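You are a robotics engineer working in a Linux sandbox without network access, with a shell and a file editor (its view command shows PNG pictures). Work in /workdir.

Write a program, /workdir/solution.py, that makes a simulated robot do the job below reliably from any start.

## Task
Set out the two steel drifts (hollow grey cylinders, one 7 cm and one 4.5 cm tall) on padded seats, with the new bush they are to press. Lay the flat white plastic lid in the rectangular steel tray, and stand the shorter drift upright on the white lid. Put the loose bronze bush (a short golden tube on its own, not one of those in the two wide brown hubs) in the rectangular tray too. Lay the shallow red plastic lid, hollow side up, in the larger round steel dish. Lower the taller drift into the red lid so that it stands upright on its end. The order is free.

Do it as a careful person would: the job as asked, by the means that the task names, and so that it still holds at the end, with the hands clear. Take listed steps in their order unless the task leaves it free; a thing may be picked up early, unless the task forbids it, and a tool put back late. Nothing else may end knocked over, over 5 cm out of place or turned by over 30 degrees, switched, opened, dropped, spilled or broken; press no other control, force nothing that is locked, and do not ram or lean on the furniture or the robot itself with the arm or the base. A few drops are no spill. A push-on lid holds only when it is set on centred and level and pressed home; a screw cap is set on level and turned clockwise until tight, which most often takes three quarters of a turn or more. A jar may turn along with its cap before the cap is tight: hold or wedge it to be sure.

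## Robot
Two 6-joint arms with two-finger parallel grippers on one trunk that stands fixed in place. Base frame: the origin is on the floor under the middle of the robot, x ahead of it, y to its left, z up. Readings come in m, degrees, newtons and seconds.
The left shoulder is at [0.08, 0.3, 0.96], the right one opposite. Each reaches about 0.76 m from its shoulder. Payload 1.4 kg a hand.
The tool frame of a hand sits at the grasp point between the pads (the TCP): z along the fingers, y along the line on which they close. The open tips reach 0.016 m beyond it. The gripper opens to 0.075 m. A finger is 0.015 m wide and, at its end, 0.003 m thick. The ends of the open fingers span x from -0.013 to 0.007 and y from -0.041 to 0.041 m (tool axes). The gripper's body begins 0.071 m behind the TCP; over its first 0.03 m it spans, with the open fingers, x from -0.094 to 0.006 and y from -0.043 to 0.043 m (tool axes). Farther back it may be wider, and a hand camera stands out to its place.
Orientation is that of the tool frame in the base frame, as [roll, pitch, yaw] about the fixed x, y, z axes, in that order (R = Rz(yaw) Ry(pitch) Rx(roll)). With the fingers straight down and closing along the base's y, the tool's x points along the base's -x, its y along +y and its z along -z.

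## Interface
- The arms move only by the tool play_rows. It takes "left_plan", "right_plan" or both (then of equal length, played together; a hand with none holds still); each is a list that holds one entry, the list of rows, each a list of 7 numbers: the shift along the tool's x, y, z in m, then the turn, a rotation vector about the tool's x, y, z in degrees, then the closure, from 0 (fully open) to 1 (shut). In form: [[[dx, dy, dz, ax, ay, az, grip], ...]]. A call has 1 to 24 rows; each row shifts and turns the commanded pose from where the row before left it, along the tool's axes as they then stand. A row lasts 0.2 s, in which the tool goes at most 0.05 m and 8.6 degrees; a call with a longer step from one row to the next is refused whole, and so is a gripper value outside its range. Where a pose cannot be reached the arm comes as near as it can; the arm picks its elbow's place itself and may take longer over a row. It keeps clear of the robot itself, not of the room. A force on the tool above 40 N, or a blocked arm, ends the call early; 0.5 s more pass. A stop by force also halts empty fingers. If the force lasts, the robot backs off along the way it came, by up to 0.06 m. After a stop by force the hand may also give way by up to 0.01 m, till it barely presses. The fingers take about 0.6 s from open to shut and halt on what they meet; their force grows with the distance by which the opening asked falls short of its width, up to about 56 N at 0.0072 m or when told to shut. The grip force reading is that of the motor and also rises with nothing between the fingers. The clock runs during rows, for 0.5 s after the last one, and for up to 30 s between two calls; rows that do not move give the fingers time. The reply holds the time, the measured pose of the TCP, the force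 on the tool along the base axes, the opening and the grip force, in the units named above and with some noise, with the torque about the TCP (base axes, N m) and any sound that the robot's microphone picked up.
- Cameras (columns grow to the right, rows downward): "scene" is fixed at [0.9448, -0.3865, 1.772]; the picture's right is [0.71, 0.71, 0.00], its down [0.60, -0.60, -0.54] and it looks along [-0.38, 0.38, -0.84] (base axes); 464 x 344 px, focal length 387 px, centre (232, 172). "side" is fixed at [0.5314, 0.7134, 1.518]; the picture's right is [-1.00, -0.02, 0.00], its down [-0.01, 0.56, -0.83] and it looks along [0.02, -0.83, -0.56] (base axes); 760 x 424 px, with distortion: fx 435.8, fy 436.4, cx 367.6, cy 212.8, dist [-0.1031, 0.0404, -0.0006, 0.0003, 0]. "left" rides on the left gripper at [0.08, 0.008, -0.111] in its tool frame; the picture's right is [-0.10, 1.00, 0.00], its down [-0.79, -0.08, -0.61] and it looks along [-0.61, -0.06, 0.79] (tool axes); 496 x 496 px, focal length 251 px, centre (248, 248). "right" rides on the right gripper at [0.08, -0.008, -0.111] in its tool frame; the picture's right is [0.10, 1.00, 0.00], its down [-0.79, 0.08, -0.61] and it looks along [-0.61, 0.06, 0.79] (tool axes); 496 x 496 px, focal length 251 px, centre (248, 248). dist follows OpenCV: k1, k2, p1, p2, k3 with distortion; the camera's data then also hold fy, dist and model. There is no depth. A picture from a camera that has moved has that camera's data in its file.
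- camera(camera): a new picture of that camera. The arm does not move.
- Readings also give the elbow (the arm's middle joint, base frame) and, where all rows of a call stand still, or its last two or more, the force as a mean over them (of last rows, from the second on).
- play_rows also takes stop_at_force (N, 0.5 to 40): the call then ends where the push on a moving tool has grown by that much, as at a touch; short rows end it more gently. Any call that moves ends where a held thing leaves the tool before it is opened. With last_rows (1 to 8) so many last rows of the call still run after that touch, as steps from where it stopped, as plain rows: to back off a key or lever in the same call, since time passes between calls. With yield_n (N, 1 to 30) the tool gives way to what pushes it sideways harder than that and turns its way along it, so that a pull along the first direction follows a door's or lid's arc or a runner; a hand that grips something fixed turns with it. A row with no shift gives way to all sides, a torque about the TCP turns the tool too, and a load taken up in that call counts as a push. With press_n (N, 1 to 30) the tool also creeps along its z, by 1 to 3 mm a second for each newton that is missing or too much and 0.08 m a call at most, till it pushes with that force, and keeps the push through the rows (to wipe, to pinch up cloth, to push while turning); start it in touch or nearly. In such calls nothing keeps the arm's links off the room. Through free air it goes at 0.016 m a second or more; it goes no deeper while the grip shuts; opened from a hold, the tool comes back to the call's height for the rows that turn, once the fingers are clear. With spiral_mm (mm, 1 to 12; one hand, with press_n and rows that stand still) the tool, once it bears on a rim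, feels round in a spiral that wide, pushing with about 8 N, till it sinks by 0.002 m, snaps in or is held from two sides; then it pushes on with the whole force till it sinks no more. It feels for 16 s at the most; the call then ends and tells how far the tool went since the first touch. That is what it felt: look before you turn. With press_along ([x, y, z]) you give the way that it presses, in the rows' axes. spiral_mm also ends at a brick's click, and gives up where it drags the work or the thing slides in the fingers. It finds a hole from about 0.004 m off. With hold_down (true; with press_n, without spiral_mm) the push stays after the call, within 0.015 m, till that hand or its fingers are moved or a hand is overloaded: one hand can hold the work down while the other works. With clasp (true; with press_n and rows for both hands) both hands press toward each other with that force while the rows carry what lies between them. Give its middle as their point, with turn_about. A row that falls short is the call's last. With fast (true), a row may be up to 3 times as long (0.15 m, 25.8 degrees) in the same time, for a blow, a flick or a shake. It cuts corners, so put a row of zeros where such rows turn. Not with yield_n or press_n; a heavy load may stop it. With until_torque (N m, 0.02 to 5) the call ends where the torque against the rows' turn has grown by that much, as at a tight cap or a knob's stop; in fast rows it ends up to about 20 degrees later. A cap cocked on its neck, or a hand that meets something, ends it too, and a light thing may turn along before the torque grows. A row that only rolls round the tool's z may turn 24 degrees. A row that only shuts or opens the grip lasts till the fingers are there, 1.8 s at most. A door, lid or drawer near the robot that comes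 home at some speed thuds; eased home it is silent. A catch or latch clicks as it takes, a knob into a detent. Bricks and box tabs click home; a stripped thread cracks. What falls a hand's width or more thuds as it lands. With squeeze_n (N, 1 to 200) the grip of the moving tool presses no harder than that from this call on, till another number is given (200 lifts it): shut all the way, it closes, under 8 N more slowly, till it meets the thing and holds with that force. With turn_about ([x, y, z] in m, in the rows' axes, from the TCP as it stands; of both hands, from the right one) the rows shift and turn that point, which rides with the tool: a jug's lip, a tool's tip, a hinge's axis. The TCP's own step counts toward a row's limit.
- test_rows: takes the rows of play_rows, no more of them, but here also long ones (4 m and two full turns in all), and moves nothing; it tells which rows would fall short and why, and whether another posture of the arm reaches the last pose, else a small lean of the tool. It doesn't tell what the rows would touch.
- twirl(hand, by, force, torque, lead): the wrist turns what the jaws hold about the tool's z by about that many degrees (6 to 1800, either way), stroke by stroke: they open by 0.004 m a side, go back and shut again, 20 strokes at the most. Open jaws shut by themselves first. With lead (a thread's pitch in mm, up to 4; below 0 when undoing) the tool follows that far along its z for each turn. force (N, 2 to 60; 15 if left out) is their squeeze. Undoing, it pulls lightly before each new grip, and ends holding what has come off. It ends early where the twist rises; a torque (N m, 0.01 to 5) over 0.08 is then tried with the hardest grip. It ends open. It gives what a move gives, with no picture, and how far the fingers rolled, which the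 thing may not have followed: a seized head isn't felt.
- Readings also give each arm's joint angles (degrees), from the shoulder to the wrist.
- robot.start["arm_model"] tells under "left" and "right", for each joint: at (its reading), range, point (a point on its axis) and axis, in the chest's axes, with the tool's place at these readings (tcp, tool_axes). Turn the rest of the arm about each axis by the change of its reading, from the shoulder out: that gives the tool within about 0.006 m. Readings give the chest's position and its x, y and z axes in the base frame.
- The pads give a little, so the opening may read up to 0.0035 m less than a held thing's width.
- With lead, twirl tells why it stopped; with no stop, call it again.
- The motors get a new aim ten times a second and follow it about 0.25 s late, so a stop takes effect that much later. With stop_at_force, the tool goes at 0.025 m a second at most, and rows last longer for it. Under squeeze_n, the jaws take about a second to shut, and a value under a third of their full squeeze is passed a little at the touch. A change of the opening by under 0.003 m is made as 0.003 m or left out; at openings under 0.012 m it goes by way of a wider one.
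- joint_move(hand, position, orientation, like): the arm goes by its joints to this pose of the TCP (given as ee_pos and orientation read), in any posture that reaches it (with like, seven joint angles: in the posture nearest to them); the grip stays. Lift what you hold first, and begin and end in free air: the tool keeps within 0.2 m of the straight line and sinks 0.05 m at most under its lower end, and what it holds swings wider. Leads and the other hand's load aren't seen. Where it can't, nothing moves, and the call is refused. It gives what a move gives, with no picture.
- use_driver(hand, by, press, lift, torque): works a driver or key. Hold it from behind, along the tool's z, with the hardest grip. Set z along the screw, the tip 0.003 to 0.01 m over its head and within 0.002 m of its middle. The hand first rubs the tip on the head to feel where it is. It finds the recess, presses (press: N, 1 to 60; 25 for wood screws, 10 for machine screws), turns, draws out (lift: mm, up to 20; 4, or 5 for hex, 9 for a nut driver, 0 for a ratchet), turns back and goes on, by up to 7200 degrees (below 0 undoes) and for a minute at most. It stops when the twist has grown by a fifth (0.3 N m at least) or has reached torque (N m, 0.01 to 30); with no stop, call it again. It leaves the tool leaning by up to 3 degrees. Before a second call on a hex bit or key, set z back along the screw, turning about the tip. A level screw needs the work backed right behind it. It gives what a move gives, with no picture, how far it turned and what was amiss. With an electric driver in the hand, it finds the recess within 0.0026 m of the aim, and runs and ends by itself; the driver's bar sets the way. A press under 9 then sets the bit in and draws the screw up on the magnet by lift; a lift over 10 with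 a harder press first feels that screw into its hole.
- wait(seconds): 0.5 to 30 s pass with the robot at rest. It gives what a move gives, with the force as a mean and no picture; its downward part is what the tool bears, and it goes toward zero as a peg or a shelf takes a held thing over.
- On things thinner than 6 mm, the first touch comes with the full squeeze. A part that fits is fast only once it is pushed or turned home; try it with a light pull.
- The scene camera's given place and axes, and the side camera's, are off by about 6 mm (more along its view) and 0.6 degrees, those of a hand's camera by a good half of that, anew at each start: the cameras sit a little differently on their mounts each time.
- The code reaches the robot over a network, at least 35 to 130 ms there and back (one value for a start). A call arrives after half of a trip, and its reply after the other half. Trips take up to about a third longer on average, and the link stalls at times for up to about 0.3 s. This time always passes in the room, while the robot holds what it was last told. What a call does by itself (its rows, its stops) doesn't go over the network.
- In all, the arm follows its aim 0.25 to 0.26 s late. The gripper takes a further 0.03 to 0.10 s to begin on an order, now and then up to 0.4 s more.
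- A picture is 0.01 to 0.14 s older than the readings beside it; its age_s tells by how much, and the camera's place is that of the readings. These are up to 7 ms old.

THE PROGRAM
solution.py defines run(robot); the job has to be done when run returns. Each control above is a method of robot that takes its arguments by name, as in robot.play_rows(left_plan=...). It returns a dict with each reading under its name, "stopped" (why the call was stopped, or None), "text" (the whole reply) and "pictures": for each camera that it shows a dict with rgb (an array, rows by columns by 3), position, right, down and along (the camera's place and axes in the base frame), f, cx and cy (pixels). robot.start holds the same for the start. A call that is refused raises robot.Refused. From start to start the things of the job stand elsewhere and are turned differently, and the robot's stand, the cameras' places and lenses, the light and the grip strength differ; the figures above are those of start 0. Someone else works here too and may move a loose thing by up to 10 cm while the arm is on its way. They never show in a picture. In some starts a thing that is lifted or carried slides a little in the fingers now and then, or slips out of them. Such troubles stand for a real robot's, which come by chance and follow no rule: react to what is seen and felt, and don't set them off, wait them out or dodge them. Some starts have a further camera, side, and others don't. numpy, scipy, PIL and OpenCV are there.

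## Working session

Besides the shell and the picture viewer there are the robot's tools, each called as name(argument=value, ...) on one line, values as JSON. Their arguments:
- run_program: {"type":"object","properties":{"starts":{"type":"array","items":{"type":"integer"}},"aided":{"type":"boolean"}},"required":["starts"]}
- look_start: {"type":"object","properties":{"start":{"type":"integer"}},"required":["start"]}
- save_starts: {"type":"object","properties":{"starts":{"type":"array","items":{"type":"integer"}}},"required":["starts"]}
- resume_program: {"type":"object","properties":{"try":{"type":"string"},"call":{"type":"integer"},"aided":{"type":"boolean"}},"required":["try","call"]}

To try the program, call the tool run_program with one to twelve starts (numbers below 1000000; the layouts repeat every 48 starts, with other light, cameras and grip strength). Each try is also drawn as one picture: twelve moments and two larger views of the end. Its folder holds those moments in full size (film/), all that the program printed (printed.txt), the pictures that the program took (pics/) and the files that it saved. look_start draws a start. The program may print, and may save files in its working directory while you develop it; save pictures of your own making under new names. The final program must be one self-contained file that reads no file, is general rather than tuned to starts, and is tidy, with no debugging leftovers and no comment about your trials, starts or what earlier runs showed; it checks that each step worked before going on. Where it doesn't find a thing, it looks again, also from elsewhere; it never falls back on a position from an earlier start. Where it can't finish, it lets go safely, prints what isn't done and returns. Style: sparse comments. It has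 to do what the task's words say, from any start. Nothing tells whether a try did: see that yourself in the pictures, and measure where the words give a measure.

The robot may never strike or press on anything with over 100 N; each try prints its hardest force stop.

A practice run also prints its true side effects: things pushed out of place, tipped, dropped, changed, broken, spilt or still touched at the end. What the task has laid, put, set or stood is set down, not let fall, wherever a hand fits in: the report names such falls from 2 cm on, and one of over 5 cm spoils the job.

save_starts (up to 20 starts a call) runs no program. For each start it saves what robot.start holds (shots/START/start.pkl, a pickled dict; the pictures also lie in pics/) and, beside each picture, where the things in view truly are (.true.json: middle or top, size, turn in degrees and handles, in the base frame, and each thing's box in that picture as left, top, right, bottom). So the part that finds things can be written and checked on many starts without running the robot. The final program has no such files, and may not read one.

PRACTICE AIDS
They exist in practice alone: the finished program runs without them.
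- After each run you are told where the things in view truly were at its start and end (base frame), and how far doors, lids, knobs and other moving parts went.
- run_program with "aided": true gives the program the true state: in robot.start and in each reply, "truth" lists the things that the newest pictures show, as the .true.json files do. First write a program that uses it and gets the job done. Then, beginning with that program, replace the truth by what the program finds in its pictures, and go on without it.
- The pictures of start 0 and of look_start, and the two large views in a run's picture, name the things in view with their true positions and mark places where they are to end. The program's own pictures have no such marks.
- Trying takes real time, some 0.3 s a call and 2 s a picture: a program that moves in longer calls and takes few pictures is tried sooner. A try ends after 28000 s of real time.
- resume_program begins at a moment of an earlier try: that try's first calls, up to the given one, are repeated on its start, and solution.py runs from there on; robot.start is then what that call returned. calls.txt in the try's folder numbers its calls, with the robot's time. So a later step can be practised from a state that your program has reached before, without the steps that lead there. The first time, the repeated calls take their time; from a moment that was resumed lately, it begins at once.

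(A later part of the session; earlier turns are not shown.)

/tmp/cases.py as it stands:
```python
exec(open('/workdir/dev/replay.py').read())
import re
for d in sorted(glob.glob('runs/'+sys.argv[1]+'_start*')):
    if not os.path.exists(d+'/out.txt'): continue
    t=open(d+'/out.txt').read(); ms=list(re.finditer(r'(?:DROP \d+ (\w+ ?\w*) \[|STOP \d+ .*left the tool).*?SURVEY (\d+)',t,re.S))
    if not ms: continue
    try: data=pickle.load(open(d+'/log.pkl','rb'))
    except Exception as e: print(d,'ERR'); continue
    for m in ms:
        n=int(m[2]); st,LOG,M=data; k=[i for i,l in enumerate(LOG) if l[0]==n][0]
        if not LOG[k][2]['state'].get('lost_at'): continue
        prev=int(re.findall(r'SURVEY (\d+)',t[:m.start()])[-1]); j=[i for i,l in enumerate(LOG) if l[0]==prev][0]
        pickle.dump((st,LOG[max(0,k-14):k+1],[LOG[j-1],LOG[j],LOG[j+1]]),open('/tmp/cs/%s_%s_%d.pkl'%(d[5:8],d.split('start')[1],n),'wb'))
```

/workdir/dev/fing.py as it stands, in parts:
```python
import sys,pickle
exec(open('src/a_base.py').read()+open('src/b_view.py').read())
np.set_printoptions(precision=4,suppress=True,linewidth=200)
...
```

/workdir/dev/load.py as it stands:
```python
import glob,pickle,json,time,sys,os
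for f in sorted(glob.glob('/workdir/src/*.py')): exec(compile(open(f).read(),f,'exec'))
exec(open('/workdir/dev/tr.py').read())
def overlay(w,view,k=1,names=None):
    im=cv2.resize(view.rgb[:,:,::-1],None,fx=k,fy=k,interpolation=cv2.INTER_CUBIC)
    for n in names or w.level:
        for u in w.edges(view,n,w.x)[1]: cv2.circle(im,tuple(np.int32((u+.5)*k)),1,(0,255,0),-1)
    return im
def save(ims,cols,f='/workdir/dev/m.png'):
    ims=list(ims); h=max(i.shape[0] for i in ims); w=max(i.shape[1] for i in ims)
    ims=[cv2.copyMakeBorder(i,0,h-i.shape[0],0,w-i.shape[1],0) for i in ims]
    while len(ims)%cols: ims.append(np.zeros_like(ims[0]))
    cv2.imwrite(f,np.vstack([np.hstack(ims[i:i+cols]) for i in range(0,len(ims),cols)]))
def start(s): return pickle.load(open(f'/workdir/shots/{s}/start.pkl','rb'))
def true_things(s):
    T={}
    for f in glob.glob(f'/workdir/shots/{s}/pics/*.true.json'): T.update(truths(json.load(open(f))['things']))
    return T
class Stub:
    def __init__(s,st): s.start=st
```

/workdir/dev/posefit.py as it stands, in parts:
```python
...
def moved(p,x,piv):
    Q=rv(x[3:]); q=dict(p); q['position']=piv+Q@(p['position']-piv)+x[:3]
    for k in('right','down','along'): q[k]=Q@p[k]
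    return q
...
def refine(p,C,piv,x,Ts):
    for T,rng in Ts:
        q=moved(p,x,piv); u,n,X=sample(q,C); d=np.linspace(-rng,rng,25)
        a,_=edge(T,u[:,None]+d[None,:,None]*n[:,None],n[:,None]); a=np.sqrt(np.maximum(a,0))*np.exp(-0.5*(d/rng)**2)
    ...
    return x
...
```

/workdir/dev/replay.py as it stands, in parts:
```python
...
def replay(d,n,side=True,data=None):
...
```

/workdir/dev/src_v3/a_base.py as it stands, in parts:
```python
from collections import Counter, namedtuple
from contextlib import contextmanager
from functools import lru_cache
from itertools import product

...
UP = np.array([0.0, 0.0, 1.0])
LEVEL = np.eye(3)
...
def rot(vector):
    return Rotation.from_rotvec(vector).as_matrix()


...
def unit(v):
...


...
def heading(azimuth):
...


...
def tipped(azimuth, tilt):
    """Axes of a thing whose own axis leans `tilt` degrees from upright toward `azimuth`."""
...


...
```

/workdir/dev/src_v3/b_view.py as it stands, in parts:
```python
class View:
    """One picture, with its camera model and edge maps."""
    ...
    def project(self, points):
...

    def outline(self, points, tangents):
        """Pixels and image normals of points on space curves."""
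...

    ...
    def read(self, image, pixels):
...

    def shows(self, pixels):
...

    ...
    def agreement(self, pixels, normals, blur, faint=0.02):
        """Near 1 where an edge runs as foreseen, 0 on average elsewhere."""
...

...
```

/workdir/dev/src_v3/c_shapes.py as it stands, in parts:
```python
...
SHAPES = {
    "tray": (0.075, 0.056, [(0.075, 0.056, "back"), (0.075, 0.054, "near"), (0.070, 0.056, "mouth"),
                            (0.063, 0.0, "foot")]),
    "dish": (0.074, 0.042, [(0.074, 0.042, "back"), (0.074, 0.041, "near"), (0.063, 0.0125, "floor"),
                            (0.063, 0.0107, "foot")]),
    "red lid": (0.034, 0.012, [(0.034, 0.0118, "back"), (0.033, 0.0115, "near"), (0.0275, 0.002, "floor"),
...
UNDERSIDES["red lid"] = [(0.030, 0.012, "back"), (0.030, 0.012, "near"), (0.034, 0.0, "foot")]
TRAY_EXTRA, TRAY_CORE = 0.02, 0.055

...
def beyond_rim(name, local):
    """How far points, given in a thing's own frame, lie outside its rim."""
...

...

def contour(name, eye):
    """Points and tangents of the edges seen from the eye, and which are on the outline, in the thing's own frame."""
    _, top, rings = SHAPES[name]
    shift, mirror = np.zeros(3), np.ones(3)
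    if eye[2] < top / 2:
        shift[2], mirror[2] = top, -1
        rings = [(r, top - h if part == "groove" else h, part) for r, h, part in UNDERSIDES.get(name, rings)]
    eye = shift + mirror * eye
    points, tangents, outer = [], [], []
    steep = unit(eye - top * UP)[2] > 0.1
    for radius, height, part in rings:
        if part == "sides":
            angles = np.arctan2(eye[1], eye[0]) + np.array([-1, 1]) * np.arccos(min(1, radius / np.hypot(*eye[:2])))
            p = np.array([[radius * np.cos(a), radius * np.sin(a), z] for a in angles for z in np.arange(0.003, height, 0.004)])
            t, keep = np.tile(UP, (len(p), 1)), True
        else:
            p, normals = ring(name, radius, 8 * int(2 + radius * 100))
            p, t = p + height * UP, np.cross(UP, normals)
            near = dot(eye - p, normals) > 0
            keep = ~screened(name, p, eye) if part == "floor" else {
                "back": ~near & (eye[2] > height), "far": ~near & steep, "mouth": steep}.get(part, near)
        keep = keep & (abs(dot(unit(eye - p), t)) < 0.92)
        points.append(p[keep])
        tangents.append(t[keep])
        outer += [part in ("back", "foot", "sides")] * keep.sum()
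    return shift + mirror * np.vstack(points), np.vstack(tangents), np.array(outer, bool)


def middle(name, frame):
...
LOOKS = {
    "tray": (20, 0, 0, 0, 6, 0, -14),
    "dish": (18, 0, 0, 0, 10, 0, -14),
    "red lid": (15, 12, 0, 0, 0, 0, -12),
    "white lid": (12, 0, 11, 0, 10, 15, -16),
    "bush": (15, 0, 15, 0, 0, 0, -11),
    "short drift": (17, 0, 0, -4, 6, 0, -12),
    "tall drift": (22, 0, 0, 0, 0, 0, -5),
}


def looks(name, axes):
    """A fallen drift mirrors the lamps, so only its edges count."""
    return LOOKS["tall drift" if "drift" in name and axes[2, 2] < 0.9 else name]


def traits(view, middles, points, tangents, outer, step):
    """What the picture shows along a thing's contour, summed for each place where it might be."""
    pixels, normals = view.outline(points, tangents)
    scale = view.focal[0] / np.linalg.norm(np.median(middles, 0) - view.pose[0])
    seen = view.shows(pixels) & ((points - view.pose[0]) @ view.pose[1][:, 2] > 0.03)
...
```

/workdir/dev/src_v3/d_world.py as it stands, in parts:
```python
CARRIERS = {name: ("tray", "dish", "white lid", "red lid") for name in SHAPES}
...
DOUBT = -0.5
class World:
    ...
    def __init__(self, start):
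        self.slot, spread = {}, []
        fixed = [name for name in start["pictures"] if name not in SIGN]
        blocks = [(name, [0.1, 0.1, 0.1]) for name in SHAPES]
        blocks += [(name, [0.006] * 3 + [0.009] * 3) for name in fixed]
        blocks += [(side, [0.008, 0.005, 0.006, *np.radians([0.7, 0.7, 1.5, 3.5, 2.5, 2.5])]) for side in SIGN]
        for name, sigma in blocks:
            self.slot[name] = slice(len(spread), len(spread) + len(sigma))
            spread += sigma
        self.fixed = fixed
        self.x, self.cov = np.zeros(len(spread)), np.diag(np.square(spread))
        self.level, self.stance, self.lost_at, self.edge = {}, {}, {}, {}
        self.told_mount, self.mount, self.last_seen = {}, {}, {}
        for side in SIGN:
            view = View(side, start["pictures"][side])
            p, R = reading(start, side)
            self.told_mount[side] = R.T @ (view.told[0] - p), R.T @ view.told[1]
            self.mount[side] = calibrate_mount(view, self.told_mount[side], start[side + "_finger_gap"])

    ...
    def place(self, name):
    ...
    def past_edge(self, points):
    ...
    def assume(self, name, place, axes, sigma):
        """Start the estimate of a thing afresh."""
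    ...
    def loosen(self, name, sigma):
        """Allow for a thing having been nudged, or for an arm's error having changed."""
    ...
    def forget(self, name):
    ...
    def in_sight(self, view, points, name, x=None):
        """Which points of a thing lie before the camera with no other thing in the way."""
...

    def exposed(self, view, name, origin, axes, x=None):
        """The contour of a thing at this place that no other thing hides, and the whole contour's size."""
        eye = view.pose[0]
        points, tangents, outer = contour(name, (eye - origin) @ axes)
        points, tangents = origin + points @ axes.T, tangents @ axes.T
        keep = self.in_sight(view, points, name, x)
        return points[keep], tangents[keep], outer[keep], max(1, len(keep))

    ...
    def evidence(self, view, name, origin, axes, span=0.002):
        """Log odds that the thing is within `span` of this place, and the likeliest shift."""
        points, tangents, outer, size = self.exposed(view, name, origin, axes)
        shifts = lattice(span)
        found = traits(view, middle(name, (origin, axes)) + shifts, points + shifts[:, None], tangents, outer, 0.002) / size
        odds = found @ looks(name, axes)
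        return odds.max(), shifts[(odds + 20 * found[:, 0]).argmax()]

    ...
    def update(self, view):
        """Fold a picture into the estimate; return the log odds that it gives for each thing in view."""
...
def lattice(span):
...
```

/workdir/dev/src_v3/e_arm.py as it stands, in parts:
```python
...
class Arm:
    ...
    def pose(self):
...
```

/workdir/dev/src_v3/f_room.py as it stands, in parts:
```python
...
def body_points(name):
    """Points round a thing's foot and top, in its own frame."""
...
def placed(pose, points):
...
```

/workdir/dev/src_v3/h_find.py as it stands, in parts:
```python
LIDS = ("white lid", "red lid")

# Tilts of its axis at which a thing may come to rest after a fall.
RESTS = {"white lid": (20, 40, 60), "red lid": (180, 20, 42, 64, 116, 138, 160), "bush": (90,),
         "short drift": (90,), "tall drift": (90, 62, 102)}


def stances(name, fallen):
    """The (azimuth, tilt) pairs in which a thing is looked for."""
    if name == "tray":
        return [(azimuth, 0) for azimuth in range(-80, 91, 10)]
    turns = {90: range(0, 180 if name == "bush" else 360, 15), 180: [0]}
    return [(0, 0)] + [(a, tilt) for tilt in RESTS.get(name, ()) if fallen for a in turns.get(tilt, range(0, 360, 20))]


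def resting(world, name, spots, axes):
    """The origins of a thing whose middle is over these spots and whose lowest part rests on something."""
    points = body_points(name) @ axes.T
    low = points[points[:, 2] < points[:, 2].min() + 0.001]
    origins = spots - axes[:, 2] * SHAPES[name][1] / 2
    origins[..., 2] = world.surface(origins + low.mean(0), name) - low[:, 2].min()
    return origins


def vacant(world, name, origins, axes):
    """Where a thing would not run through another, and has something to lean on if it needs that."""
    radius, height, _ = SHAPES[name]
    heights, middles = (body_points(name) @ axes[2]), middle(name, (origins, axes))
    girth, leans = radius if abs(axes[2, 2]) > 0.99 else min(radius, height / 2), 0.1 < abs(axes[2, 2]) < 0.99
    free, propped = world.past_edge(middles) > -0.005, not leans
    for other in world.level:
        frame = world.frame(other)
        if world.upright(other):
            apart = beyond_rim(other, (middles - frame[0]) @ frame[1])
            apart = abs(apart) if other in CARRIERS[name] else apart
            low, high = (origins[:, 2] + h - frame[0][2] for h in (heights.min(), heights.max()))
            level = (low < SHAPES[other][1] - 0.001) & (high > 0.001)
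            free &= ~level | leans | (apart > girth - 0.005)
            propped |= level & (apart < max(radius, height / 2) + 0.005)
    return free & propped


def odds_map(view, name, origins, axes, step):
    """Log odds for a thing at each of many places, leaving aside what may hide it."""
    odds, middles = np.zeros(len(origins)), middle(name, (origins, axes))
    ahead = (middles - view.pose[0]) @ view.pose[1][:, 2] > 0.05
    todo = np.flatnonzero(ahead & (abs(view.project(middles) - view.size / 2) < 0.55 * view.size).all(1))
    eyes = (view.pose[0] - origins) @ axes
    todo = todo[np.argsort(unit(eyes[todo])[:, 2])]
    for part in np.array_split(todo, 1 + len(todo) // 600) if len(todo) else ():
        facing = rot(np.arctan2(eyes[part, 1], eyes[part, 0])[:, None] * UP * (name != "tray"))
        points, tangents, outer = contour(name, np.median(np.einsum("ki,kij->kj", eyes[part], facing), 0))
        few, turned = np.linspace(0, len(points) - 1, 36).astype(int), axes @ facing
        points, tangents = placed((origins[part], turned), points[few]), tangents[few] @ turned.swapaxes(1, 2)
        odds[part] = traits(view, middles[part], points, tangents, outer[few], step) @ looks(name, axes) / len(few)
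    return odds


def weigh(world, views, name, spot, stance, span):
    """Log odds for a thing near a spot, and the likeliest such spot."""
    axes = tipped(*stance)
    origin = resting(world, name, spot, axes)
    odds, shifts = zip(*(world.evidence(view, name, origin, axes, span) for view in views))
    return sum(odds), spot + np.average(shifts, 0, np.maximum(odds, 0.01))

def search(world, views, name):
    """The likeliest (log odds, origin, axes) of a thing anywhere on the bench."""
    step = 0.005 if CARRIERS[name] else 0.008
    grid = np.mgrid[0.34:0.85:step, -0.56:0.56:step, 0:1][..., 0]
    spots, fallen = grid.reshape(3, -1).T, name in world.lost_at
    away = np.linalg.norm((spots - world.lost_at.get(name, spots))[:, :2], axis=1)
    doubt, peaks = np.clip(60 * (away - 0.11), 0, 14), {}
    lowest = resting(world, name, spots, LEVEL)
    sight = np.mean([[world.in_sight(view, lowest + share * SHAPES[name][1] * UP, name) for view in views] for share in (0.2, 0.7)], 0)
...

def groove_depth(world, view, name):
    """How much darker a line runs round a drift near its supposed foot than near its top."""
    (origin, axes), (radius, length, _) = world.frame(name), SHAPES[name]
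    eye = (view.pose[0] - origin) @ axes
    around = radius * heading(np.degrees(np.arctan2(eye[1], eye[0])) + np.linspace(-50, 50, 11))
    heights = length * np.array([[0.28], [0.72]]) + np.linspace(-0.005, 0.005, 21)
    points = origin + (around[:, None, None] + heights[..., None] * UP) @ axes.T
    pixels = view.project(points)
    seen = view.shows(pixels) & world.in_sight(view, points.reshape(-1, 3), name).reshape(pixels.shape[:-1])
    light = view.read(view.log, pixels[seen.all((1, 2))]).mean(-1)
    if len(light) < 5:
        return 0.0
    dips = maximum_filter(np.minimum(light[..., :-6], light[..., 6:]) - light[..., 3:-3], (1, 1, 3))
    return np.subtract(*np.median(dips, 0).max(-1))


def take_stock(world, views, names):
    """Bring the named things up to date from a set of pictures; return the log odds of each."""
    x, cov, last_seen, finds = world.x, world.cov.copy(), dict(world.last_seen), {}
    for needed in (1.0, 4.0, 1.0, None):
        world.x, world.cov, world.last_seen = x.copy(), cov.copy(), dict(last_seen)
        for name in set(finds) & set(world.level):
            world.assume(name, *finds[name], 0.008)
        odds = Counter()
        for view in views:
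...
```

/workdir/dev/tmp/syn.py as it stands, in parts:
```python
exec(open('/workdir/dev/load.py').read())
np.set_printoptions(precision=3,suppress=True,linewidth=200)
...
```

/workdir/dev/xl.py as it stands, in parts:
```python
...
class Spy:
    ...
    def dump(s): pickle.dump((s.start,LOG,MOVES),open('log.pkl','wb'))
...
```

View /workdir/dev/m.png

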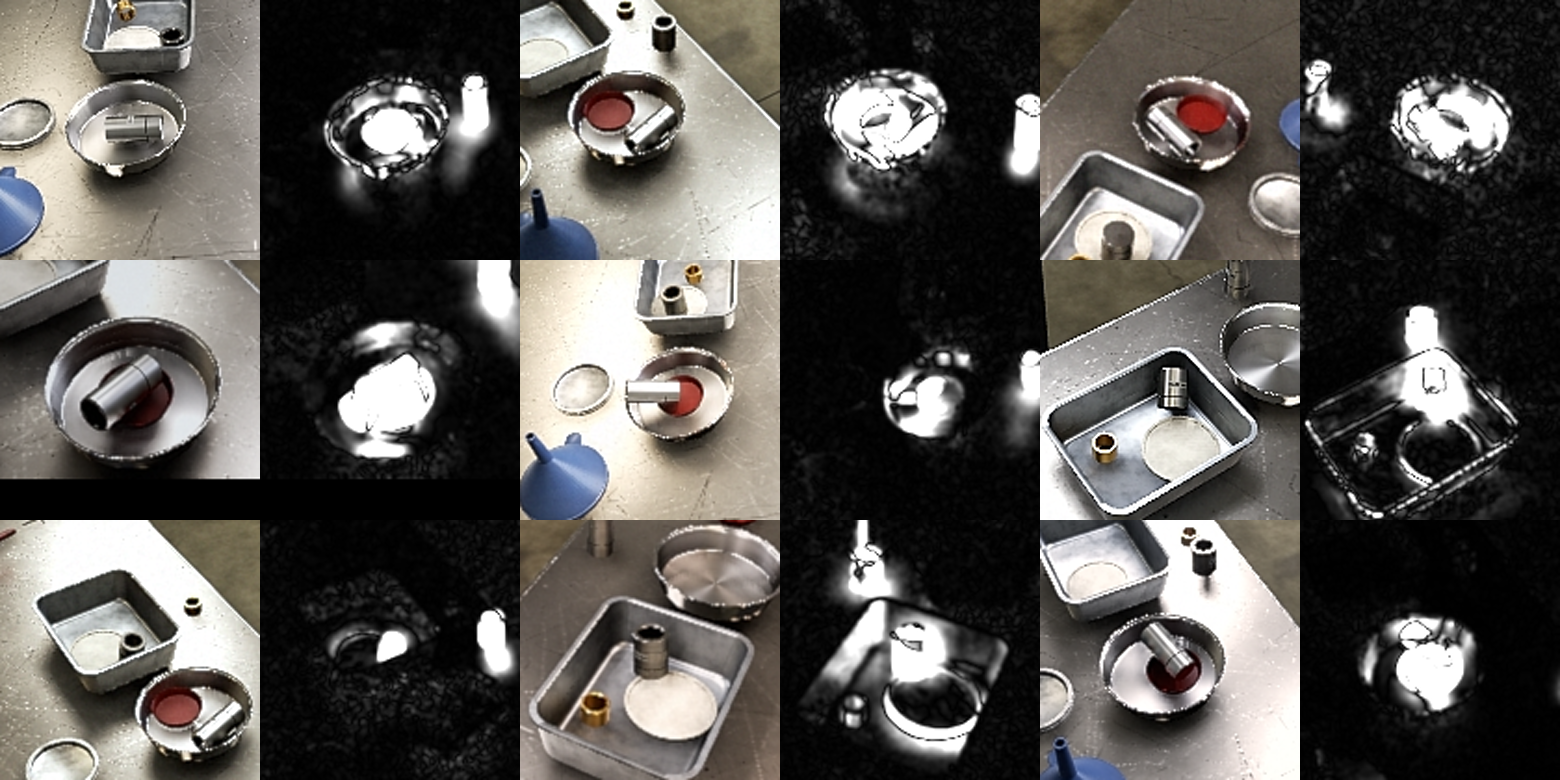

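```bash
cd /workdir; python3 - <<'E'
import re
p='src/h_find.py'; s=open(p).read()
a=s.index('LIDS = ('); b=s.index('def resting(')
s=s[:a]+'''# Tilts of its axis at which a thing may come to rest after a fall.
RESTS = {"white lid": (8, 20, 40, 60), "red lid": (180, 20, 42, 64, 116, 138, 160), "bush": (90,),
         "short drift": (90, 180, 12, 60, 78, 102, 120), "tall drift": (90, 57, 68, 80, 100, 112)}


def stances(name, fallen):
    """The (azimuth, tilt) pairs in which a thing is looked for."""
    if name == "tray":
        return [(azimuth, 0) for azimuth in range(-80, 91, 10)]
    turns = {tilt: range(0, 180 if name == "bush" else 360, 12 if 45 < tilt < 135 else 30) for tilt in RESTS.get(name, ())}
    return [(0, 0)] + [(a, tilt) for tilt in turns if fallen for a in (turns[tilt] if tilt < 180 else [0])]


'''+s[b:]
a=s.index('def vacant('); b=s.index('def odds_map(')
s=s[:a]+'''def vacant(world, name, origins, axes):
    """Where a thing would not run through another, and has something to lean on if it needs that."""
    radius, height, _ = SHAPES[name]
    heights, middles = (body_points(name) @ axes[2]), middle(name, (origins, axes))
    girth, leans = radius if abs(axes[2, 2]) > 0.999 else min(radius, height / 2), 0.05 < abs(axes[2, 2]) < 0.999
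    free, propped = world.past_edge(middles) > -0.005, not leans
    for other in filter(world.upright, world.level):
        frame = world.frame(other)
        apart = beyond_rim(other, (middles - frame[0]) @ frame[1])
        low, high = (origins[:, 2] + h - frame[0][2] for h in (heights.min(), heights.max()))
        level = (low < SHAPES[other][1] - 0.001) & (high > 0.001)
        if not leans and name not in CARRIERS[other]:
            free &= ~level | ((abs(apart) if other in CARRIERS[name] else apart) > girth - 0.005)
        propped |= level & (apart < max(radius, height / 2) + 0.005)
    return free & propped


def untouched(world, view, points, name):
    """Which points a fixed camera shows just as they were before anything was moved."""
    if view.name not in world.backdrop:
        return np.zeros(len(points), bool)
    change = view.smooth - world.backdrop[view.name]
    change = cv2.blur(np.float32(abs(change - np.median(change)).max(2) > 0.05), (7, 7))
    pixels = view.project(points)
    return view.shows(pixels) & world.in_sight(view, points, name) & (view.read(change, pixels) < 0.3)


def unexplained(world, view):
    """The view without the edges that the known things account for."""
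    view = copy(view)
    view.hidden = view.hidden.copy()
    for name in world.level:
        points, tangents, _, _ = world.exposed(view, name, *world.frame(name))
        dashes = view.project(points[:, None] + [[-0.005], [0.005]] * tangents[:, None])
        cv2.polylines(view.hidden, list(np.clip(dashes.round(), -3000, 3000).astype(np.int32)), False, 255, 2)
    return view


'''+s[b:]
a=s.index('def search('); b=s.index('def groove_depth(')
s=s[:a]+'''def refine(world, views, name, spot, stance):
    """Climb from a rough find to the (log odds, spot, stance) that fits best."""
    best = *weigh(world, views, name, spot, stance, 0.008), stance
    for turn, lean in [(8, 0), (0, 6), (4, 0), (0, 3)] if stance[1] % 180 and best[0] > -3 else ():
        for sign in (1, -1) if turn or stance[1] != 90 else ():
            other = best[2][0] + sign * turn, best[2][1] + sign * lean
            best = max(best, (*weigh(world, views, name, best[1], other, 0.004), other), key=first)
    return (*weigh(world, views, name, best[1], best[2], 0.004), best[2]) if name in world.lost_at else best


def search(world, views, name):
    """The likeliest (log odds, origin, axes) of a thing anywhere on the bench."""
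    step = 0.005 if CARRIERS[name] else 0.008
    grid = np.mgrid[0.34:0.85:step, -0.56:0.56:step, 0:1][..., 0]
    spots, views = grid.reshape(3, -1).T, [unexplained(world, view) for view in views]
    lowest, (radius, height, _) = resting(world, name, spots, LEVEL), SHAPES[name]
    core = lowest + min(radius, height / 2) * UP
    still = np.any([untouched(world, view, core, name) for view in views], 0)
    away = np.linalg.norm((spots - world.lost_at.get(name, spots))[:, :2], axis=1)
    doubt = np.clip(60 * (away - 0.11), 0, 14) + 5 * still * (away > 0.04)
    probes = 0.7 * radius * heading(np.arange(0, 360, 90)) + np.array([[0.2], [0.7], [0.2], [0.7]]) * height * UP
    sight = np.mean([[world.in_sight(view, lowest + probe, name) for view in views] for probe in probes], 0)
    peaks = {}
    for stance in stances(name, name in world.lost_at):
        axes = tipped(*stance)
        free = ~still & (away < (0.35 if stance[1] == 90 else 0.2)) if stance[1] else away >= 0
        origins = resting(world, name, spots[free], axes)
        keep = vacant(world, name, origins, axes)
        free[free] = keep
        odds = np.zeros((len(views), len(spots)))
        odds[:, free] = [odds_map(view, name, origins[keep], axes, step) for view in views]
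        total = maximum_filter((odds * sight).reshape(-1, *grid.shape[1:]), (1, 3, 3)).sum(0)
        total = np.where(free, cv2.blur(total, (3, 3)).ravel() - doubt, -99).reshape(total.shape)
        tops = np.flatnonzero((total == maximum_filter(total, 7)).ravel() & free)
        peaks.setdefault(stance[1], []).extend((total.flat[k], k, stance) for k in tops)
    finds = [(-99.0, spots[0], (0, 0))]
    for tilt, found in peaks.items():
        for _, k, stance in sorted(found, reverse=True)[:8 if tilt in (0, 90) else 4]:
            odds, spot, stance = refine(world, views, name, spots[k], stance)
            finds.append((odds - doubt[k] - (tilt > 0) - 2 * (tilt % 90 > 0) - 3 * (tilt > 110), spot, stance))
    world.finds = sorted(finds, key=first, reverse=True)
    odds, spot, stance = max(finds, key=first)
    return odds, resting(world, name, spot, tipped(*stance)), tipped(*stance)


'''+s[b:]
a=s.index('def take_stock(')
s=s[:a]+'''def introduce(world, name, frame):
    """Enter a thing that was found, and lift onto it whatever stands there."""
    world.assume(name, *frame, 0.008)
    for other in [other for other in world.level if name in CARRIERS[other]]:
        frame = world.frame(other)
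        world.level[other] = resting(world, other, middle(other, frame), frame[1])[2]


def take_stock(world, views, names):
    """Bring the named things up to date from a set of pictures; return the log odds of each."""
    x, cov, last_seen, finds = world.x, world.cov.copy(), dict(world.last_seen), {}
    former = {name: world.frame(name) for name in world.level}
    for needed in (1.0, 4.0, 1.0, None):
        world.x, world.cov, world.last_seen = x.copy(), cov.copy(), dict(last_seen)
        for name in [name for name in finds if name in world.level]:
            introduce(world, name, finds[name])
        odds = Counter()
        for view in views:
            odds.update(world.update(view))
        for name in list(world.level):
            if odds[name] < DOUBT:
                world.forget(name)
        missing = [name for name in names if name not in world.level]
        usable = [view for view in views if view.aligned]
        if not missing or needed is None:
            break
        if len(usable) == len(world.fixed):
            missing = [name for name in missing if not CARRIERS[name]] or missing
        for name in missing:
            found, *frame = search(world, usable, name)
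            if found > needed:
                finds[name] = frame
                introduce(world, name, frame)
        for name in [name for name in missing if name in former and name not in world.level]:
            finds[name] = former.pop(name)
            introduce(world, name, finds[name])
    for name in [name for name in world.level if "drift" in name]:
        if sum(groove_depth(world, view, name) for view in usable) < -0.3:
            origin, axes = world.frame(name)
            world.assume(name, origin + SHAPES[name][1] * axes[:, 2], axes * [-1, 1, -1], 0.003)
    world.lost_at = {name: place for name, place in world.lost_at.items() if name in missing}
    world.backdrop = world.backdrop or {view.name: view.smooth for view in views if view.name in world.fixed}
    return odds
'''
open(p,'w').write(s)
p='src/a_base.py'; s=open(p).read(); s=s.replace("from contextlib import contextmanager\n","from contextlib import contextmanager\nfrom copy import copy\n"); open(p,'w').write(s)
p='src/d_world.py'; s=open(p).read(); s=s.replace("self.level, self.stance, self.lost_at, self.edge = {}, {}, {}, {}","self.level, self.stance, self.lost_at, self.edge, self.backdrop = {}, {}, {}, {}, {}"); open(p,'w').write(s)
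E
grep -n LIDS src/*.py
sed -i 's/t\[:m.start()\])\[-1\]/t[:m.start()])[0]/' /tmp/cases.py; OMP_NUM_THREADS=1 python3 /tmp/cases.py '02[1-6]'
cat > /tmp/b1.py <<'E'
# detection benchmark over the saved drop cases
exec(open('/workdir/dev/replay.py').read())
TP=pickle.load(open('/tmp/true_poses.pkl','rb'))
_s=search; F={}
def search(w,views,name):
    r=_s(w,views,name); F.setdefault(name[:2],[]).append(' '.join('%.0f:%d,%d'%(f[0],*f[2])+('*' if np.linalg.norm((f[1]-TT[name][3])[:2])<.016 else '') for f in w.finds[:3])); return r
def load(key,side=False):
    data=pickle.load(open(f'/tmp/cs/{key}.pkl','rb')); w,views,T=replay('',int(key.split('_')[-1]),side=side,data=data)
    w.backdrop={c:View(c,r['pictures'][c]).smooth for _,c,r in data[2] if c in w.fixed}
    for p in w.lost_at.values():
        for o in w.level:
            if np.linalg.norm((w.place(o)-p)[:2])<.15: w.loosen(o,.008)
    for k in SHAPES:
        if k not in w.level and k not in w.lost_at: w.lost_at[k]=T[k][3].copy()
    return w,views,T
if sys.argv[0].endswith('b1.py'):
  keys=sorted(os.path.basename(f)[:-4] for f in glob.glob('/tmp/cs/*.pkl')); keys=sys.argv[2:] or keys
  for key in keys[int(sys.argv[1])::2]:
    w,views,TT=load(key); F.clear(); t0=time.time(); lost=list(w.lost_at)
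    odds=take_stock(w,views,list(SHAPES)); ref=np.median([(middle(k,w.frame(k))-TT[k][3])[:2] for k in w.level],0); s=''
    pickle.dump(w,open(f'/tmp/cs/{key}.w','wb'))
    for k in SHAPES:
        if k not in w.level: s+=' MISS-%s'%k[:2]; continue
        d=middle(k,w.frame(k))-TT[k][3]; e=np.linalg.norm(d[:2]-ref)*1e3; tl=np.degrees(np.arccos(w.frame(k)[1][2,2].clip(-1,1))); tt=TT[k][2] or 0
        if k=='bush': tt=min(tt,180-tt)
        bad=e>6 or abs(tl-tt)>8 or abs(d[2])>.0045
        if bad or k in lost: s+=' %s%s(%.0f e%.0f z%.0f t%.0f/%d)'%('BAD-'*int(bad),k[:2],odds[k],e,d[2]*1e3,tl,tt)
    print(key,'%.0fs'%(time.time()-t0),s,F if 'BAD' in s or 'MISS' in s else '',flush=True)
E
cat > /tmp/par.sh <<'E'
#!/bin/bash
export OMP_NUM_THREADS=1; cd /workdir; f=$1; shift
python3 $f 0 "$@" > /tmp/o0.txt 2>&1 & python3 $f 1 "$@" > /tmp/o1.txt 2>&1; wait; cat /tmp/o0.txt /tmp/o1.txt | sort
E
chmod +x /tmp/par.sh; /tmp/par.sh /tmp/b1.py 021_23_225 026_9_132 026_12_198 026_8_195 025_35_200 026_14_125 026_9_169 021_29_140 026_6_129 026_2_211 026_20_127 026_0_213
```

```text
runs/024_start34 ERR
021_23_225 96s  BAD-tr(16 e0 z26 t0/0) MISS-re MISS-ta {'re': ['-1:0,0 -12:0,0 -13:0,0', '-14:0,0 -16:0,180 -21:0,0', '-1:0,0 -12:0,0 -16:0,20'], 'ta': ['0:0,0 -2:216,90 -2:36,90', '-0:0,0 -2:0,0 -2:204,90', '0:0,0 -2:216,90 -2:36,90']}
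021_29_140 18s  sh(19 e2 z-1 t9/12) 
025_35_200 18s  ta(15 e1 z1 t68/69) 
026_0_213 78s  MISS-re sh(27 e1 z0 t0/0) BAD-ta(6 e31 z1 t90/90) {'re': ['-15:0,0 -19:0,0 -19:30,42', '-9:0,0 -10:0,0 -14:0,0', '-5:0,0 -15:0,0 -19:0,0'], 'sh': ['19:0,0* 17:22,3* 16:180,3*'], 'ta': ['2:312,90 -1:300,90 -1:0,0', '2:300,90 -3:0,0 -3:144,80']}
026_12_198 75s  MISS-re BAD-sh(19 e1 z0 t0/180) ta(6 e1 z-0 t90/90) {'sh': ['17:0,0* 15:326,6* 15:300,6*'], 'ta': ['-1:240,90 -2:204,68 -3:300,90', '1:332,90 -1:240,90 -2:40,90', '1:332,90 -1:240,90 -2:40,90']}
026_14_125 35s  BAD-tr(22 e2 z26 t0/0) sh(12 e1 z0 t57/58) {'sh': ['7:140,60* 0:48,90 0:48,90', '9:140,57* 1:48,90 1:48,90']}
026_20_127 28s  BAD-tr(22 e0 z26 t0/0) sh(23 e2 z0 t0/0) {'wh': ['-2:180,57 -6:0,8 -6:330,8'], 'sh': ['15:0,0* 13:90,3* 12:180,6*']}
026_2_211 34s  sh(26 e0 z0 t0/0) ta(13 e1 z1 t80/80) 
026_6_129 28s  BAD-ta(2 e28 z-9 t90/80) {'re': ['0:30,20* -6:210,160 -9:0,0'], 'ta': ['4:300,90 0:300,90 0:120,90']}
026_8_195 117s  MISS-re sh(8 e2 z0 t0/0) MISS-ta {'re': ['-5:0,0 -14:0,0 -17:90,20', '-17:120,160 -20:120,20 -24:0,0', '-3:0,0 -4:0,0 -12:0,180'], 'sh': ['8:0,0* 6:244,3* 6:0,180*'], 'ta': ['-3:0,0 -4:0,0 -4:100,51', '-3:0,0 -4:56,103 -5:100,51', '-2:0,0 -4:100,54 -5:204,90']}
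026_9_132 67s  MISS-ta {'ta': ['0:348,112 -0:0,0 -2:348,100', '0:348,112 -0:0,0 -2:348,100', '0:348,112 -0:0,0 -2:348,100']}
026_9_169 74s  BAD-tr(19 e8 z0 t0/0) sh(22 e4 z1 t12/11) MISS-ta {'sh': ['14:102,12* 14:120,12* 3:328,105'], 'ta': ['1:324,90 0:144,90 0:0,0*', '2:328,90 0:348,100 -1:0,100', '1:148,90 0:324,90 -1:0,100*']}
```

```bash
cd /workdir; cat > /tmp/u10.py <<'E'
# coarse-stage features per view for all gated poses
exec(open('/tmp/b1.py').read().split("if sys.argv[0]")[0])
def flank(name,eye):
    r,h,_=SHAPES[name]; half=np.arccos(min(1,r/np.hypot(*eye[:2]))); a=np.arctan2(eye[1],eye[0])+half*np.array([-.5,-.17,.17,.5])
    return np.array([[r*np.cos(b),r*np.sin(b),z*h] for b in a for z in (.1,.45,.68,.9)])
def fmap(view,name,origins,axes):
    out=np.zeros((len(origins),8),np.float32); middles=middle(name,(origins,axes))
    todo=np.flatnonzero(((middles-view.pose[0])@view.pose[1][:,2]>.05)&(abs(view.project(middles)-view.size/2)<.55*view.size).all(1))
    eyes=(view.pose[0]-origins)@axes; todo=todo[np.argsort(unit(eyes[todo])[:,2])]
    for part in np.array_split(todo,1+len(todo)//200) if len(todo) else ():
        facing=rot(np.arctan2(eyes[part,1],eyes[part,0])[:,None]*UP); eye=np.median(np.einsum("ki,kij->kj",eyes[part],facing),0)
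        p,t,o=contour(name,eye); few=np.linspace(0,len(p)-1,36).astype(int); tu=axes@facing; fl=flank(name,eye)
        P=placed((origins[part],tu),np.vstack([p[few],fl])); Tg=np.vstack([t[few],np.tile(UP,(16,1))])@tu.swapaxes(1,2)
        u,n=view.outline(P,Tg); seen=view.shows(u); sc=view.focal[0]/np.linalg.norm(np.median(middles[part],0)-view.pose[0]); b=np.clip(round(1.2*sc*.005)/2,1,3)
        c=[]
        for bl in (b,min(b,1.5),1.0):
            a=view.agreement(u,n,bl,.02)*seen; c+=[a[:,:36].mean(1),a[:,36:].mean(1)]
        out[part]=np.column_stack(c+[seen[:,:36].mean(1),seen[:,36:].mean(1)])
    return out
keys=[k for k in TP if TP[k][0]=='tall drift' and TP[k][1][0]>.62 and k!='026_10_190' and k!='021_25_307']
for key in keys[int(sys.argv[1])::2]:
    t0=time.time(); w,views,TT=load(key); lost=dict(w.lost_at); take_stock(w,views,[]); w.lost_at=lost; views=[unexplained(w,v) for v in views if v.aligned]; nm,c,az,tl,off=TP[key]
    grid=np.mgrid[c[0]-.1:c[0]+.1:.005,c[1]-.1:c[1]+.1:.005,0:1][...,0]+np.array([.0013,.0019,0])[:,None,None]; spots=grid.reshape(3,-1).T; core=resting(w,nm,spots,LEVEL)+.016*UP
    still=np.any([untouched(w,v,core,nm) for v in views],0); sight=np.array([w.in_sight(v,core+.01*UP,nm) for v in views]); R={}
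    for st in stances(nm,True)[1:]:
        ax=tipped(*st); free=~still; o=resting(w,nm,spots[free],ax); keep=vacant(w,nm,o,ax); free[free]=keep
        F=np.zeros((len(views),len(spots),8),np.float16); F[:,free]=[fmap(v,nm,o[keep],ax) for v in views]; R[st]=(free,F)
    pickle.dump((spots,sight,R,grid.shape[1:]),open(f'/tmp/cs/{key}.cm','wb')); print(key,(~still).sum(),'true still',still[np.linalg.norm((spots-c)[:,:2],axis=1).argmin()],'%.0fs'%(time.time()-t0),flush=True)
E
/tmp/par.sh /tmp/u10.py
cat > /tmp/u11.py <<'E'
exec(open('/workdir/dev/load.py').read())
TP=pickle.load(open('/tmp/true_poses.pkl','rb')); D={f[8:-3]:pickle.load(open(f,'rb')) for f in sorted(glob.glob('/tmp/cs/*.cm'))}
print(' '*34,' '.join(k[4:10] for k in D))
def test(W,vw=(1,1,1,1,1),mf=3,bl=3):
    out=[]
    for key,(spots,sight,R,shape) in D.items():
        nm,c,az,tl,off=TP[key]; ax=tipped(az,tl)[:,2]; P=[]
        for st,(free,F) in R.items():
            o=(F.astype(np.float32)@np.float32(W))*sight*np.array(vw)[:,None]; t=maximum_filter(o.reshape(-1,*shape),(1,mf,mf)).sum(0); t=np.where(free,cv2.blur(t,(bl,bl)).ravel(),-99).reshape(shape)
            for k in np.flatnonzero((t==maximum_filter(t,7)).ravel()&free): P.append((t.flat[k],np.linalg.norm((spots[k]-c)[:2])<.012 and abs(tipped(*st)[:,2]@ax)>.95))
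        P.sort(reverse=True); out.append(next((i for i,p in enumerate(P) if p[1]),999))
    print('%-34s'%(str(W)+str(vw[0])+str((mf,bl))).replace(' ',''),' '.join('%6d'%r for r in out),flush=True)
for W in ([22,0,0,0,0,0,-5,0],[22,0,0,0,0,0,-2,0],[0,0,22,0,0,0,-3,0],[0,0,0,0,22,0,-3,0],[22,8,0,0,0,0,-3,-1],[0,0,22,8,0,0,-3,-1],[0,0,0,0,22,8,-3,-1],[0,0,0,0,22,16,-3,-2],[0,0,0,0,0,16,0,-2]): test(W)
test([0,0,0,0,22,8,-3,-1],(3,1,1,1,1)); test([0,0,0,0,22,8,-3,-1],mf=1,bl=1);test([0,0,0,0,22,8,-3,-1],mf=2,bl=1);test([0,0,0,0,22,8,-3,-1],mf=3,bl=1)
E
OMP_NUM_THREADS=1 python3 /tmp/u11.py
```

```text
021_23_225 1262 true still False 14s
021_27_279 1173 true still False 13s
021_29_261 1404 true still False 13s
025_35_200 863 true still False 10s
026_0_213 803 true still False 9s
026_12_198 1185 true still False 12s
026_14_197 944 true still False 10s
026_2_211 782 true still False 9s
026_6_129 836 true still False 10s
026_8_195 1058 true still False 11s
026_9_132 1166 true still False 11s
                                   23_225 27_279 29_261 35_200 0_213 12_198 14_197 2_211 6_129 8_195 9_132
[22,0,0,0,0,0,-5,0]1(3,3)            7479      1      0      0  12396    222      8     12    110     73    999
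[22,0,0,0,0,0,-2,0]1(3,3)               5      1      0      0     10      3      3      1      5      2    534
[0,0,22,0,0,0,-3,0]1(3,3)              41      0      1      0      5      3      0      0      0      0    580
[0,0,0,0,22,0,-3,0]1(3,3)              15      0      1      0      3      0      0      0      0      0     70
[22,8,0,0,0,0,-3,-1]1(3,3)              6      0      1      0      0      0      0      0      0      0    516
[0,0,22,8,0,0,-3,-1]1(3,3)             13      0      1      0      0      0      0      0      0      0     20
[0,0,0,0,22,8,-3,-1]1(3,3)              0      0      1      0      0      0      0      0      0      0     12
[0,0,0,0,22,16,-3,-2]1(3,3)             0      0      0      0      0      0      0      0      0      0     14
[0,0,0,0,0,16,0,-2]1(3,3)               0      3     45      0      0      0      5      0      0      0      6
[0,0,0,0,22,8,-3,-1]3(3,3)              0      0      1      0      0      0      0      0      0      0     27
[0,0,0,0,22,8,-3,-1]1(1,1)              0      0      1      0      0      0      0      0      0      0    106
[0,0,0,0,22,8,-3,-1]1(2,1)              2      0      1      0      0      0      0      0      0      0     26
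[0,0,0,0,22,8,-3,-1]1(3,1)              0      0      2      0      0      0      0      0      0      0     43
```

```bash
cd /workdir; python3 - <<'E'
def sub(p,a,b):
    s=open(p).read(); assert s.count(a)==1,(p,a,s.count(a)); open(p,'w').write(s.replace(a,b))
p='src/c_shapes.py'
sub(p,'''def contour(name, eye):
    """Points and tangents of the edges seen from the eye, and which are on the outline, in the thing's own frame."""
    _, top, rings = SHAPES[name]
''','''def contour(name, eye, streaks=False):
    """Points and tangents of the edges seen from the eye, and which are on the outline, in the thing's own frame."""
    girth, top, rings = SHAPES[name]
''')
sub(p,'''    for radius, height, part in rings:
        if part == "sides":
            angles = np.arctan2(eye[1], eye[0]) + np.array([-1, 1]) * np.arccos(min(1, radius / np.hypot(*eye[:2])))
            p = np.array([[radius * np.cos(a), radius * np.sin(a), z] for a in angles for z in np.arange(0.003, height, 0.004)])
''','''    for radius, height, part in rings + [(girth, top, "streaks")] * streaks:
        if part in LENGTHWISE:
            shares, pitch = LENGTHWISE[part]
            angles = np.arctan2(eye[1], eye[0]) + np.array(shares) * np.arccos(min(1, radius / np.hypot(*eye[:2])))
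            p = np.array([[radius * np.cos(a), radius * np.sin(a), z] for a in angles for z in np.arange(0.003, height, pitch)])
''')
sub(p,'''TRAY_EXTRA, TRAY_CORE''','''LENGTHWISE = {"sides": ((-1, 1), 0.004), "streaks": ((-0.5, -0.17, 0.17, 0.5), 0.009)}
TRAY_EXTRA, TRAY_CORE''')
sub(p,'''    "tall drift": (22, 0, 0, 0, 0, 0, -5),
}


def looks(name, axes):
    """A fallen drift mirrors the lamps, so only its edges count."""
    return LOOKS["tall drift" if "drift" in name and axes[2, 2] < 0.9 else name]
''','''    "tall drift": (22, 0, 0, 0, 0, 0, -5),
    "fallen drift": (22, 0, 0, 0, 0, 0, -6.5),
}


def streaked(name, axes):
    """A fallen drift mirrors what is round it, in streaks along its length."""
    return bool("drift" in name and abs(axes[2, 2]) < 0.9)


def looks(name, axes):
    return np.array(LOOKS["fallen drift" if streaked(name, axes) else name], float)
''')
p='src/d_world.py'
sub(p,'''    def exposed(self, view, name, origin, axes, x=None):''','''    def exposed(self, view, name, origin, axes, x=None, streaks=False):''')
sub(p,'''contour(name, (eye - origin) @ axes)''','''contour(name, (eye - origin) @ axes, streaks)''')
sub(p,'''size = self.exposed(view, name, origin, axes)
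''','''size = self.exposed(view, name, origin, axes, streaks=streaked(name, axes))
''')
p='src/h_find.py'
sub(p,'''    """Log odds for a thing at each of many places, leaving aside what may hide it."""
    odds, middles = np.zeros(len(origins)), middle(name, (origins, axes))
''','''    """Rough log odds for a thing at each of many places, lenient where it may be partly hidden."""
    odds, middles = np.zeros(len(origins)), middle(name, (origins, axes))
    weights, streaks = looks(name, axes) * [1, 1, 1, 1, 1, 1, 0.5], streaked(name, axes)
''')
sub(p,'''len(todo) // 600''','''len(todo) // 400''')
sub(p,'''eyes[part], facing), 0))''','''eyes[part], facing), 0), streaks)''')
sub(p,'''outer[few], step) @ looks(name, axes) / len(few)''','''outer[few], 0 if streaks else step) @ weights / len(few)''')
E
/tmp/par.sh /tmp/b1.py 021_23_225 026_9_132 026_12_198 026_8_195 025_35_200 026_14_125 026_9_169 021_29_140 026_6_129 026_2_211 026_20_127 026_0_213
```

```text
021_23_225 87s  BAD-tr(16 e0 z26 t0/0) MISS-re MISS-ta {'re': ['-1:0,0 -12:0,0 -13:0,0', '-1:0,0 -12:0,0 -13:0,0', '-1:0,0 -12:0,0 -13:0,0'], 'ta': ['1:0,0 -4:0,0 -5:0,90*', '0:0,0 -4:0,0 -5:0,0', '1:0,0 -4:0,0 -5:0,90*']}
021_29_140 17s  sh(17 e1 z-0 t12/12) 
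025_35_200 17s  ta(12 e1 z1 t68/69) 
026_0_213 43s  BAD-re(3 e7 z-10 t0/161) sh(25 e0 z0 t0/0) BAD-ta(7 e7 z1 t90/90) {'re': ['2:0,0* -1:0,180* -5:0,0'], 'sh': ['19:0,0* 16:34,3* 16:342,3*'], 'ta': ['9:296,90* 9:116,90* 9:296,90*']}
026_12_198 31s  BAD-sh(20 e1 z0 t0/180) ta(5 e1 z-0 t90/90) {'sh': ['17:0,0* 16:300,6* 15:282,6*'], 'ta': ['5:332,90* 5:332,90* 3:152,90*']}
026_14_125 17s  BAD-tr(22 e2 z26 t0/0) sh(6 e2 z-0 t60/58) {'sh': ['4:144,60* 4:144,60* 1:324,117*']}
026_20_127 28s  BAD-tr(22 e0 z26 t0/0) sh(23 e2 z0 t0/0) {'wh': ['-2:180,57 -4:0,0* -7:0,0'], 'sh': ['15:0,0* 13:90,3* 13:124,3*']}
026_2_211 29s  sh(26 e1 z0 t0/0) ta(8 e2 z-3 t86/80) 
026_6_129 27s  ta(6 e0 z1 t80/80) 
026_8_195 43s  BAD-wh(9 e6 z0 t0/0) sh(8 e1 z0 t0/0) ta(4 e2 z1 t80/81) {'re': ['-3:0,0* -3:0,0 -9:0,180*'], 'sh': ['8:0,0* 6:244,3* 5:78,3*'], 'ta': ['5:16,80* 3:16,77* -2:196,100*']}
026_9_132 60s  MISS-ta {'ta': ['-4:336,90 -6:348,100 -6:0,0', '-4:336,90 -6:348,100 -6:0,0', '-4:336,90 -6:348,100 -6:0,0']}
026_9_169 67s  BAD-tr(18 e6 z0 t0/0) sh(22 e5 z1 t12/11) MISS-ta {'sh': ['14:102,12* 14:124,9* 13:72,9*'], 'ta': ['0:0,0* -1:200,90* -2:0,0', '-1:200,90* -2:12,90* -2:0,0', '-1:200,90* -2:12,90* -2:0,0']}
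```

```bash
cd /workdir; cat > /tmp/u12.py <<'E'
exec(open('/tmp/b1.py').read().split("if sys.argv[0]")[0])
keys=[k for k in TP if 20<TP[k][3]<160 and k not in ('026_10_190','021_25_307')]
for key in keys[int(sys.argv[1])::2]:
    w,views,TT=load(key); lost=dict(w.lost_at); take_stock(w,views,[]); w.lost_at=lost; nm,c,az,tl,off=TP[key]
    for k in ('red lid','white lid'):
        if k not in w.level and not TT[k][2] and TT[k][3][2]<.925: w.assume(k,resting(w,k,TT[k][3]+off,LEVEL),LEVEL,.002)
    views=[unexplained(w,v) for v in views if v.aligned]
    LOOKS['fallen drift']=(22,0,0,0,0,0,0); od,sp,st=refine(w,views,nm,c,(az,tl)); ax=tipped(*st); o=resting(w,nm,sp,ax); s=''
    for v in views:
        p,t,ou,size=w.exposed(v,nm,o,ax,streaks=True); sh=lattice(.004); f=traits(v,middle(nm,(o,ax))+sh,p+sh[:,None],t,ou,.002)/size; b=f[:,0].argmax(); s+=' %.2f/%.2f'%(f[b,0]/max(f[b,-1],.01),f[b,-1])
    s0=_s(w,views,nm); neg=max(f[0] for f in w.finds if np.linalg.norm((f[1]-c)[:2])>.02 and f[2][1]>20 and f[2][1]<160)
    print(key,st,s,'true %.0f neg %.0f'%(od,neg),flush=True)
E
/tmp/par.sh /tmp/u12.py
```

```text
021_23_225 (0, 90)  0.23/0.99 0.21/0.78 0.33/0.88 0.21/0.46 0.24/0.78 true 21 neg 12
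021_26_149 (65, 90)  0.48/0.94 0.54/0.91 0.59/0.65 0.38/1.00 0.36/1.00 true 45 neg 13
021_26_246 (294, 90)  0.43/1.00 0.47/1.00 0.44/1.00 0.42/0.40 0.54/1.00 true 45 neg 19
021_27_279 (155, 59)  0.34/0.63 0.58/0.32 0.61/0.80 0.38/0.60 0.48/0.76 true 33 neg 12
021_28_152 (200, 90)  0.47/1.00 0.33/0.53 0.41/1.00 0.51/1.00 0.42/0.37 true 38 neg 13
021_28_214 (270, 90)  0.28/0.88 0.51/0.93 0.56/0.95 0.43/0.96 0.60/0.39 true 42 neg 12
021_29_261 (180, 56)  0.34/0.76 0.73/0.60 0.72/0.74 0.45/0.59 0.42/0.82 true 39 neg 28
021_30_253 (75, 90)  0.14/0.44 0.41/0.87 0.45/0.92 0.31/1.00 0.35/1.00 true 32 neg 22
021_31_169 (55, 90)  0.29/1.00 0.46/0.94 0.49/1.00 0.41/1.00 0.39/1.00 true 46 neg 12
025_35_200 (10, 69)  0.54/0.34 0.33/0.30 0.46/0.83 0.41/0.75 0.45/0.88 true 30 neg 12
026_0_213 (115, 90)  0.31/0.89 0.43/0.42 0.47/0.64 0.44/0.48 0.57/0.76 true 31 neg 18
026_12_198 (335, 90)  0.25/0.70 0.33/0.63 0.42/0.81 0.53/0.21 0.50/0.45 true 23 neg 16
026_14_125 (145, 58)  0.32/1.00 0.62/0.07 0.79/0.35 0.31/0.27 0.58/0.42 true 21 neg 17
026_14_197 (0, 104)  0.45/0.57 0.28/0.65 0.37/0.77 0.22/0.63 0.42/0.84 true 27 neg 12
026_2_211 (340, 80)  0.55/0.57 0.32/0.63 0.43/0.80 0.39/0.43 0.49/0.75 true 30 neg 20
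026_36_210 (180, 56)  0.48/0.43 0.67/0.54 0.59/0.80 0.37/0.62 0.45/0.74 true 35 neg 19
026_6_129 (280, 80)  0.42/0.57 0.32/0.34 0.38/0.74 0.40/0.62 0.46/0.84 true 28 neg 10
026_8_195 (16, 81)  0.48/0.64 0.25/0.63 0.39/0.67 0.31/0.58 0.37/0.66 true 25 neg 13
026_9_132 (15, 90)  0.36/0.70 0.25/0.50 0.34/0.78 0.07/0.63 0.11/0.79 true 17 neg 13
```

```bash
cd /workdir; sed -i 's/"fallen drift": (22, 0, 0, 0, 0, 0, -6.5)/"fallen drift": (22, 0, 0, 0, 0, 0, -4)/' src/c_shapes.py; sed -i 's/bad=e>6 or abs(tl-tt)>8 or abs(d\[2\])>.0045/bad=e>6 or abs(tl-tt)>8 or abs(d[2])>.0045 and k!="tray"/' /tmp/b1.py; timeout 1500 /tmp/par.sh /tmp/b1.py > /tmp/r1.txt; cat /tmp/r1.txt | cut -c1-330
```

```text
Still running in the background as job /tmp/bash_jobs.1000/0fd3bee08ff2 (pid 7065).
```

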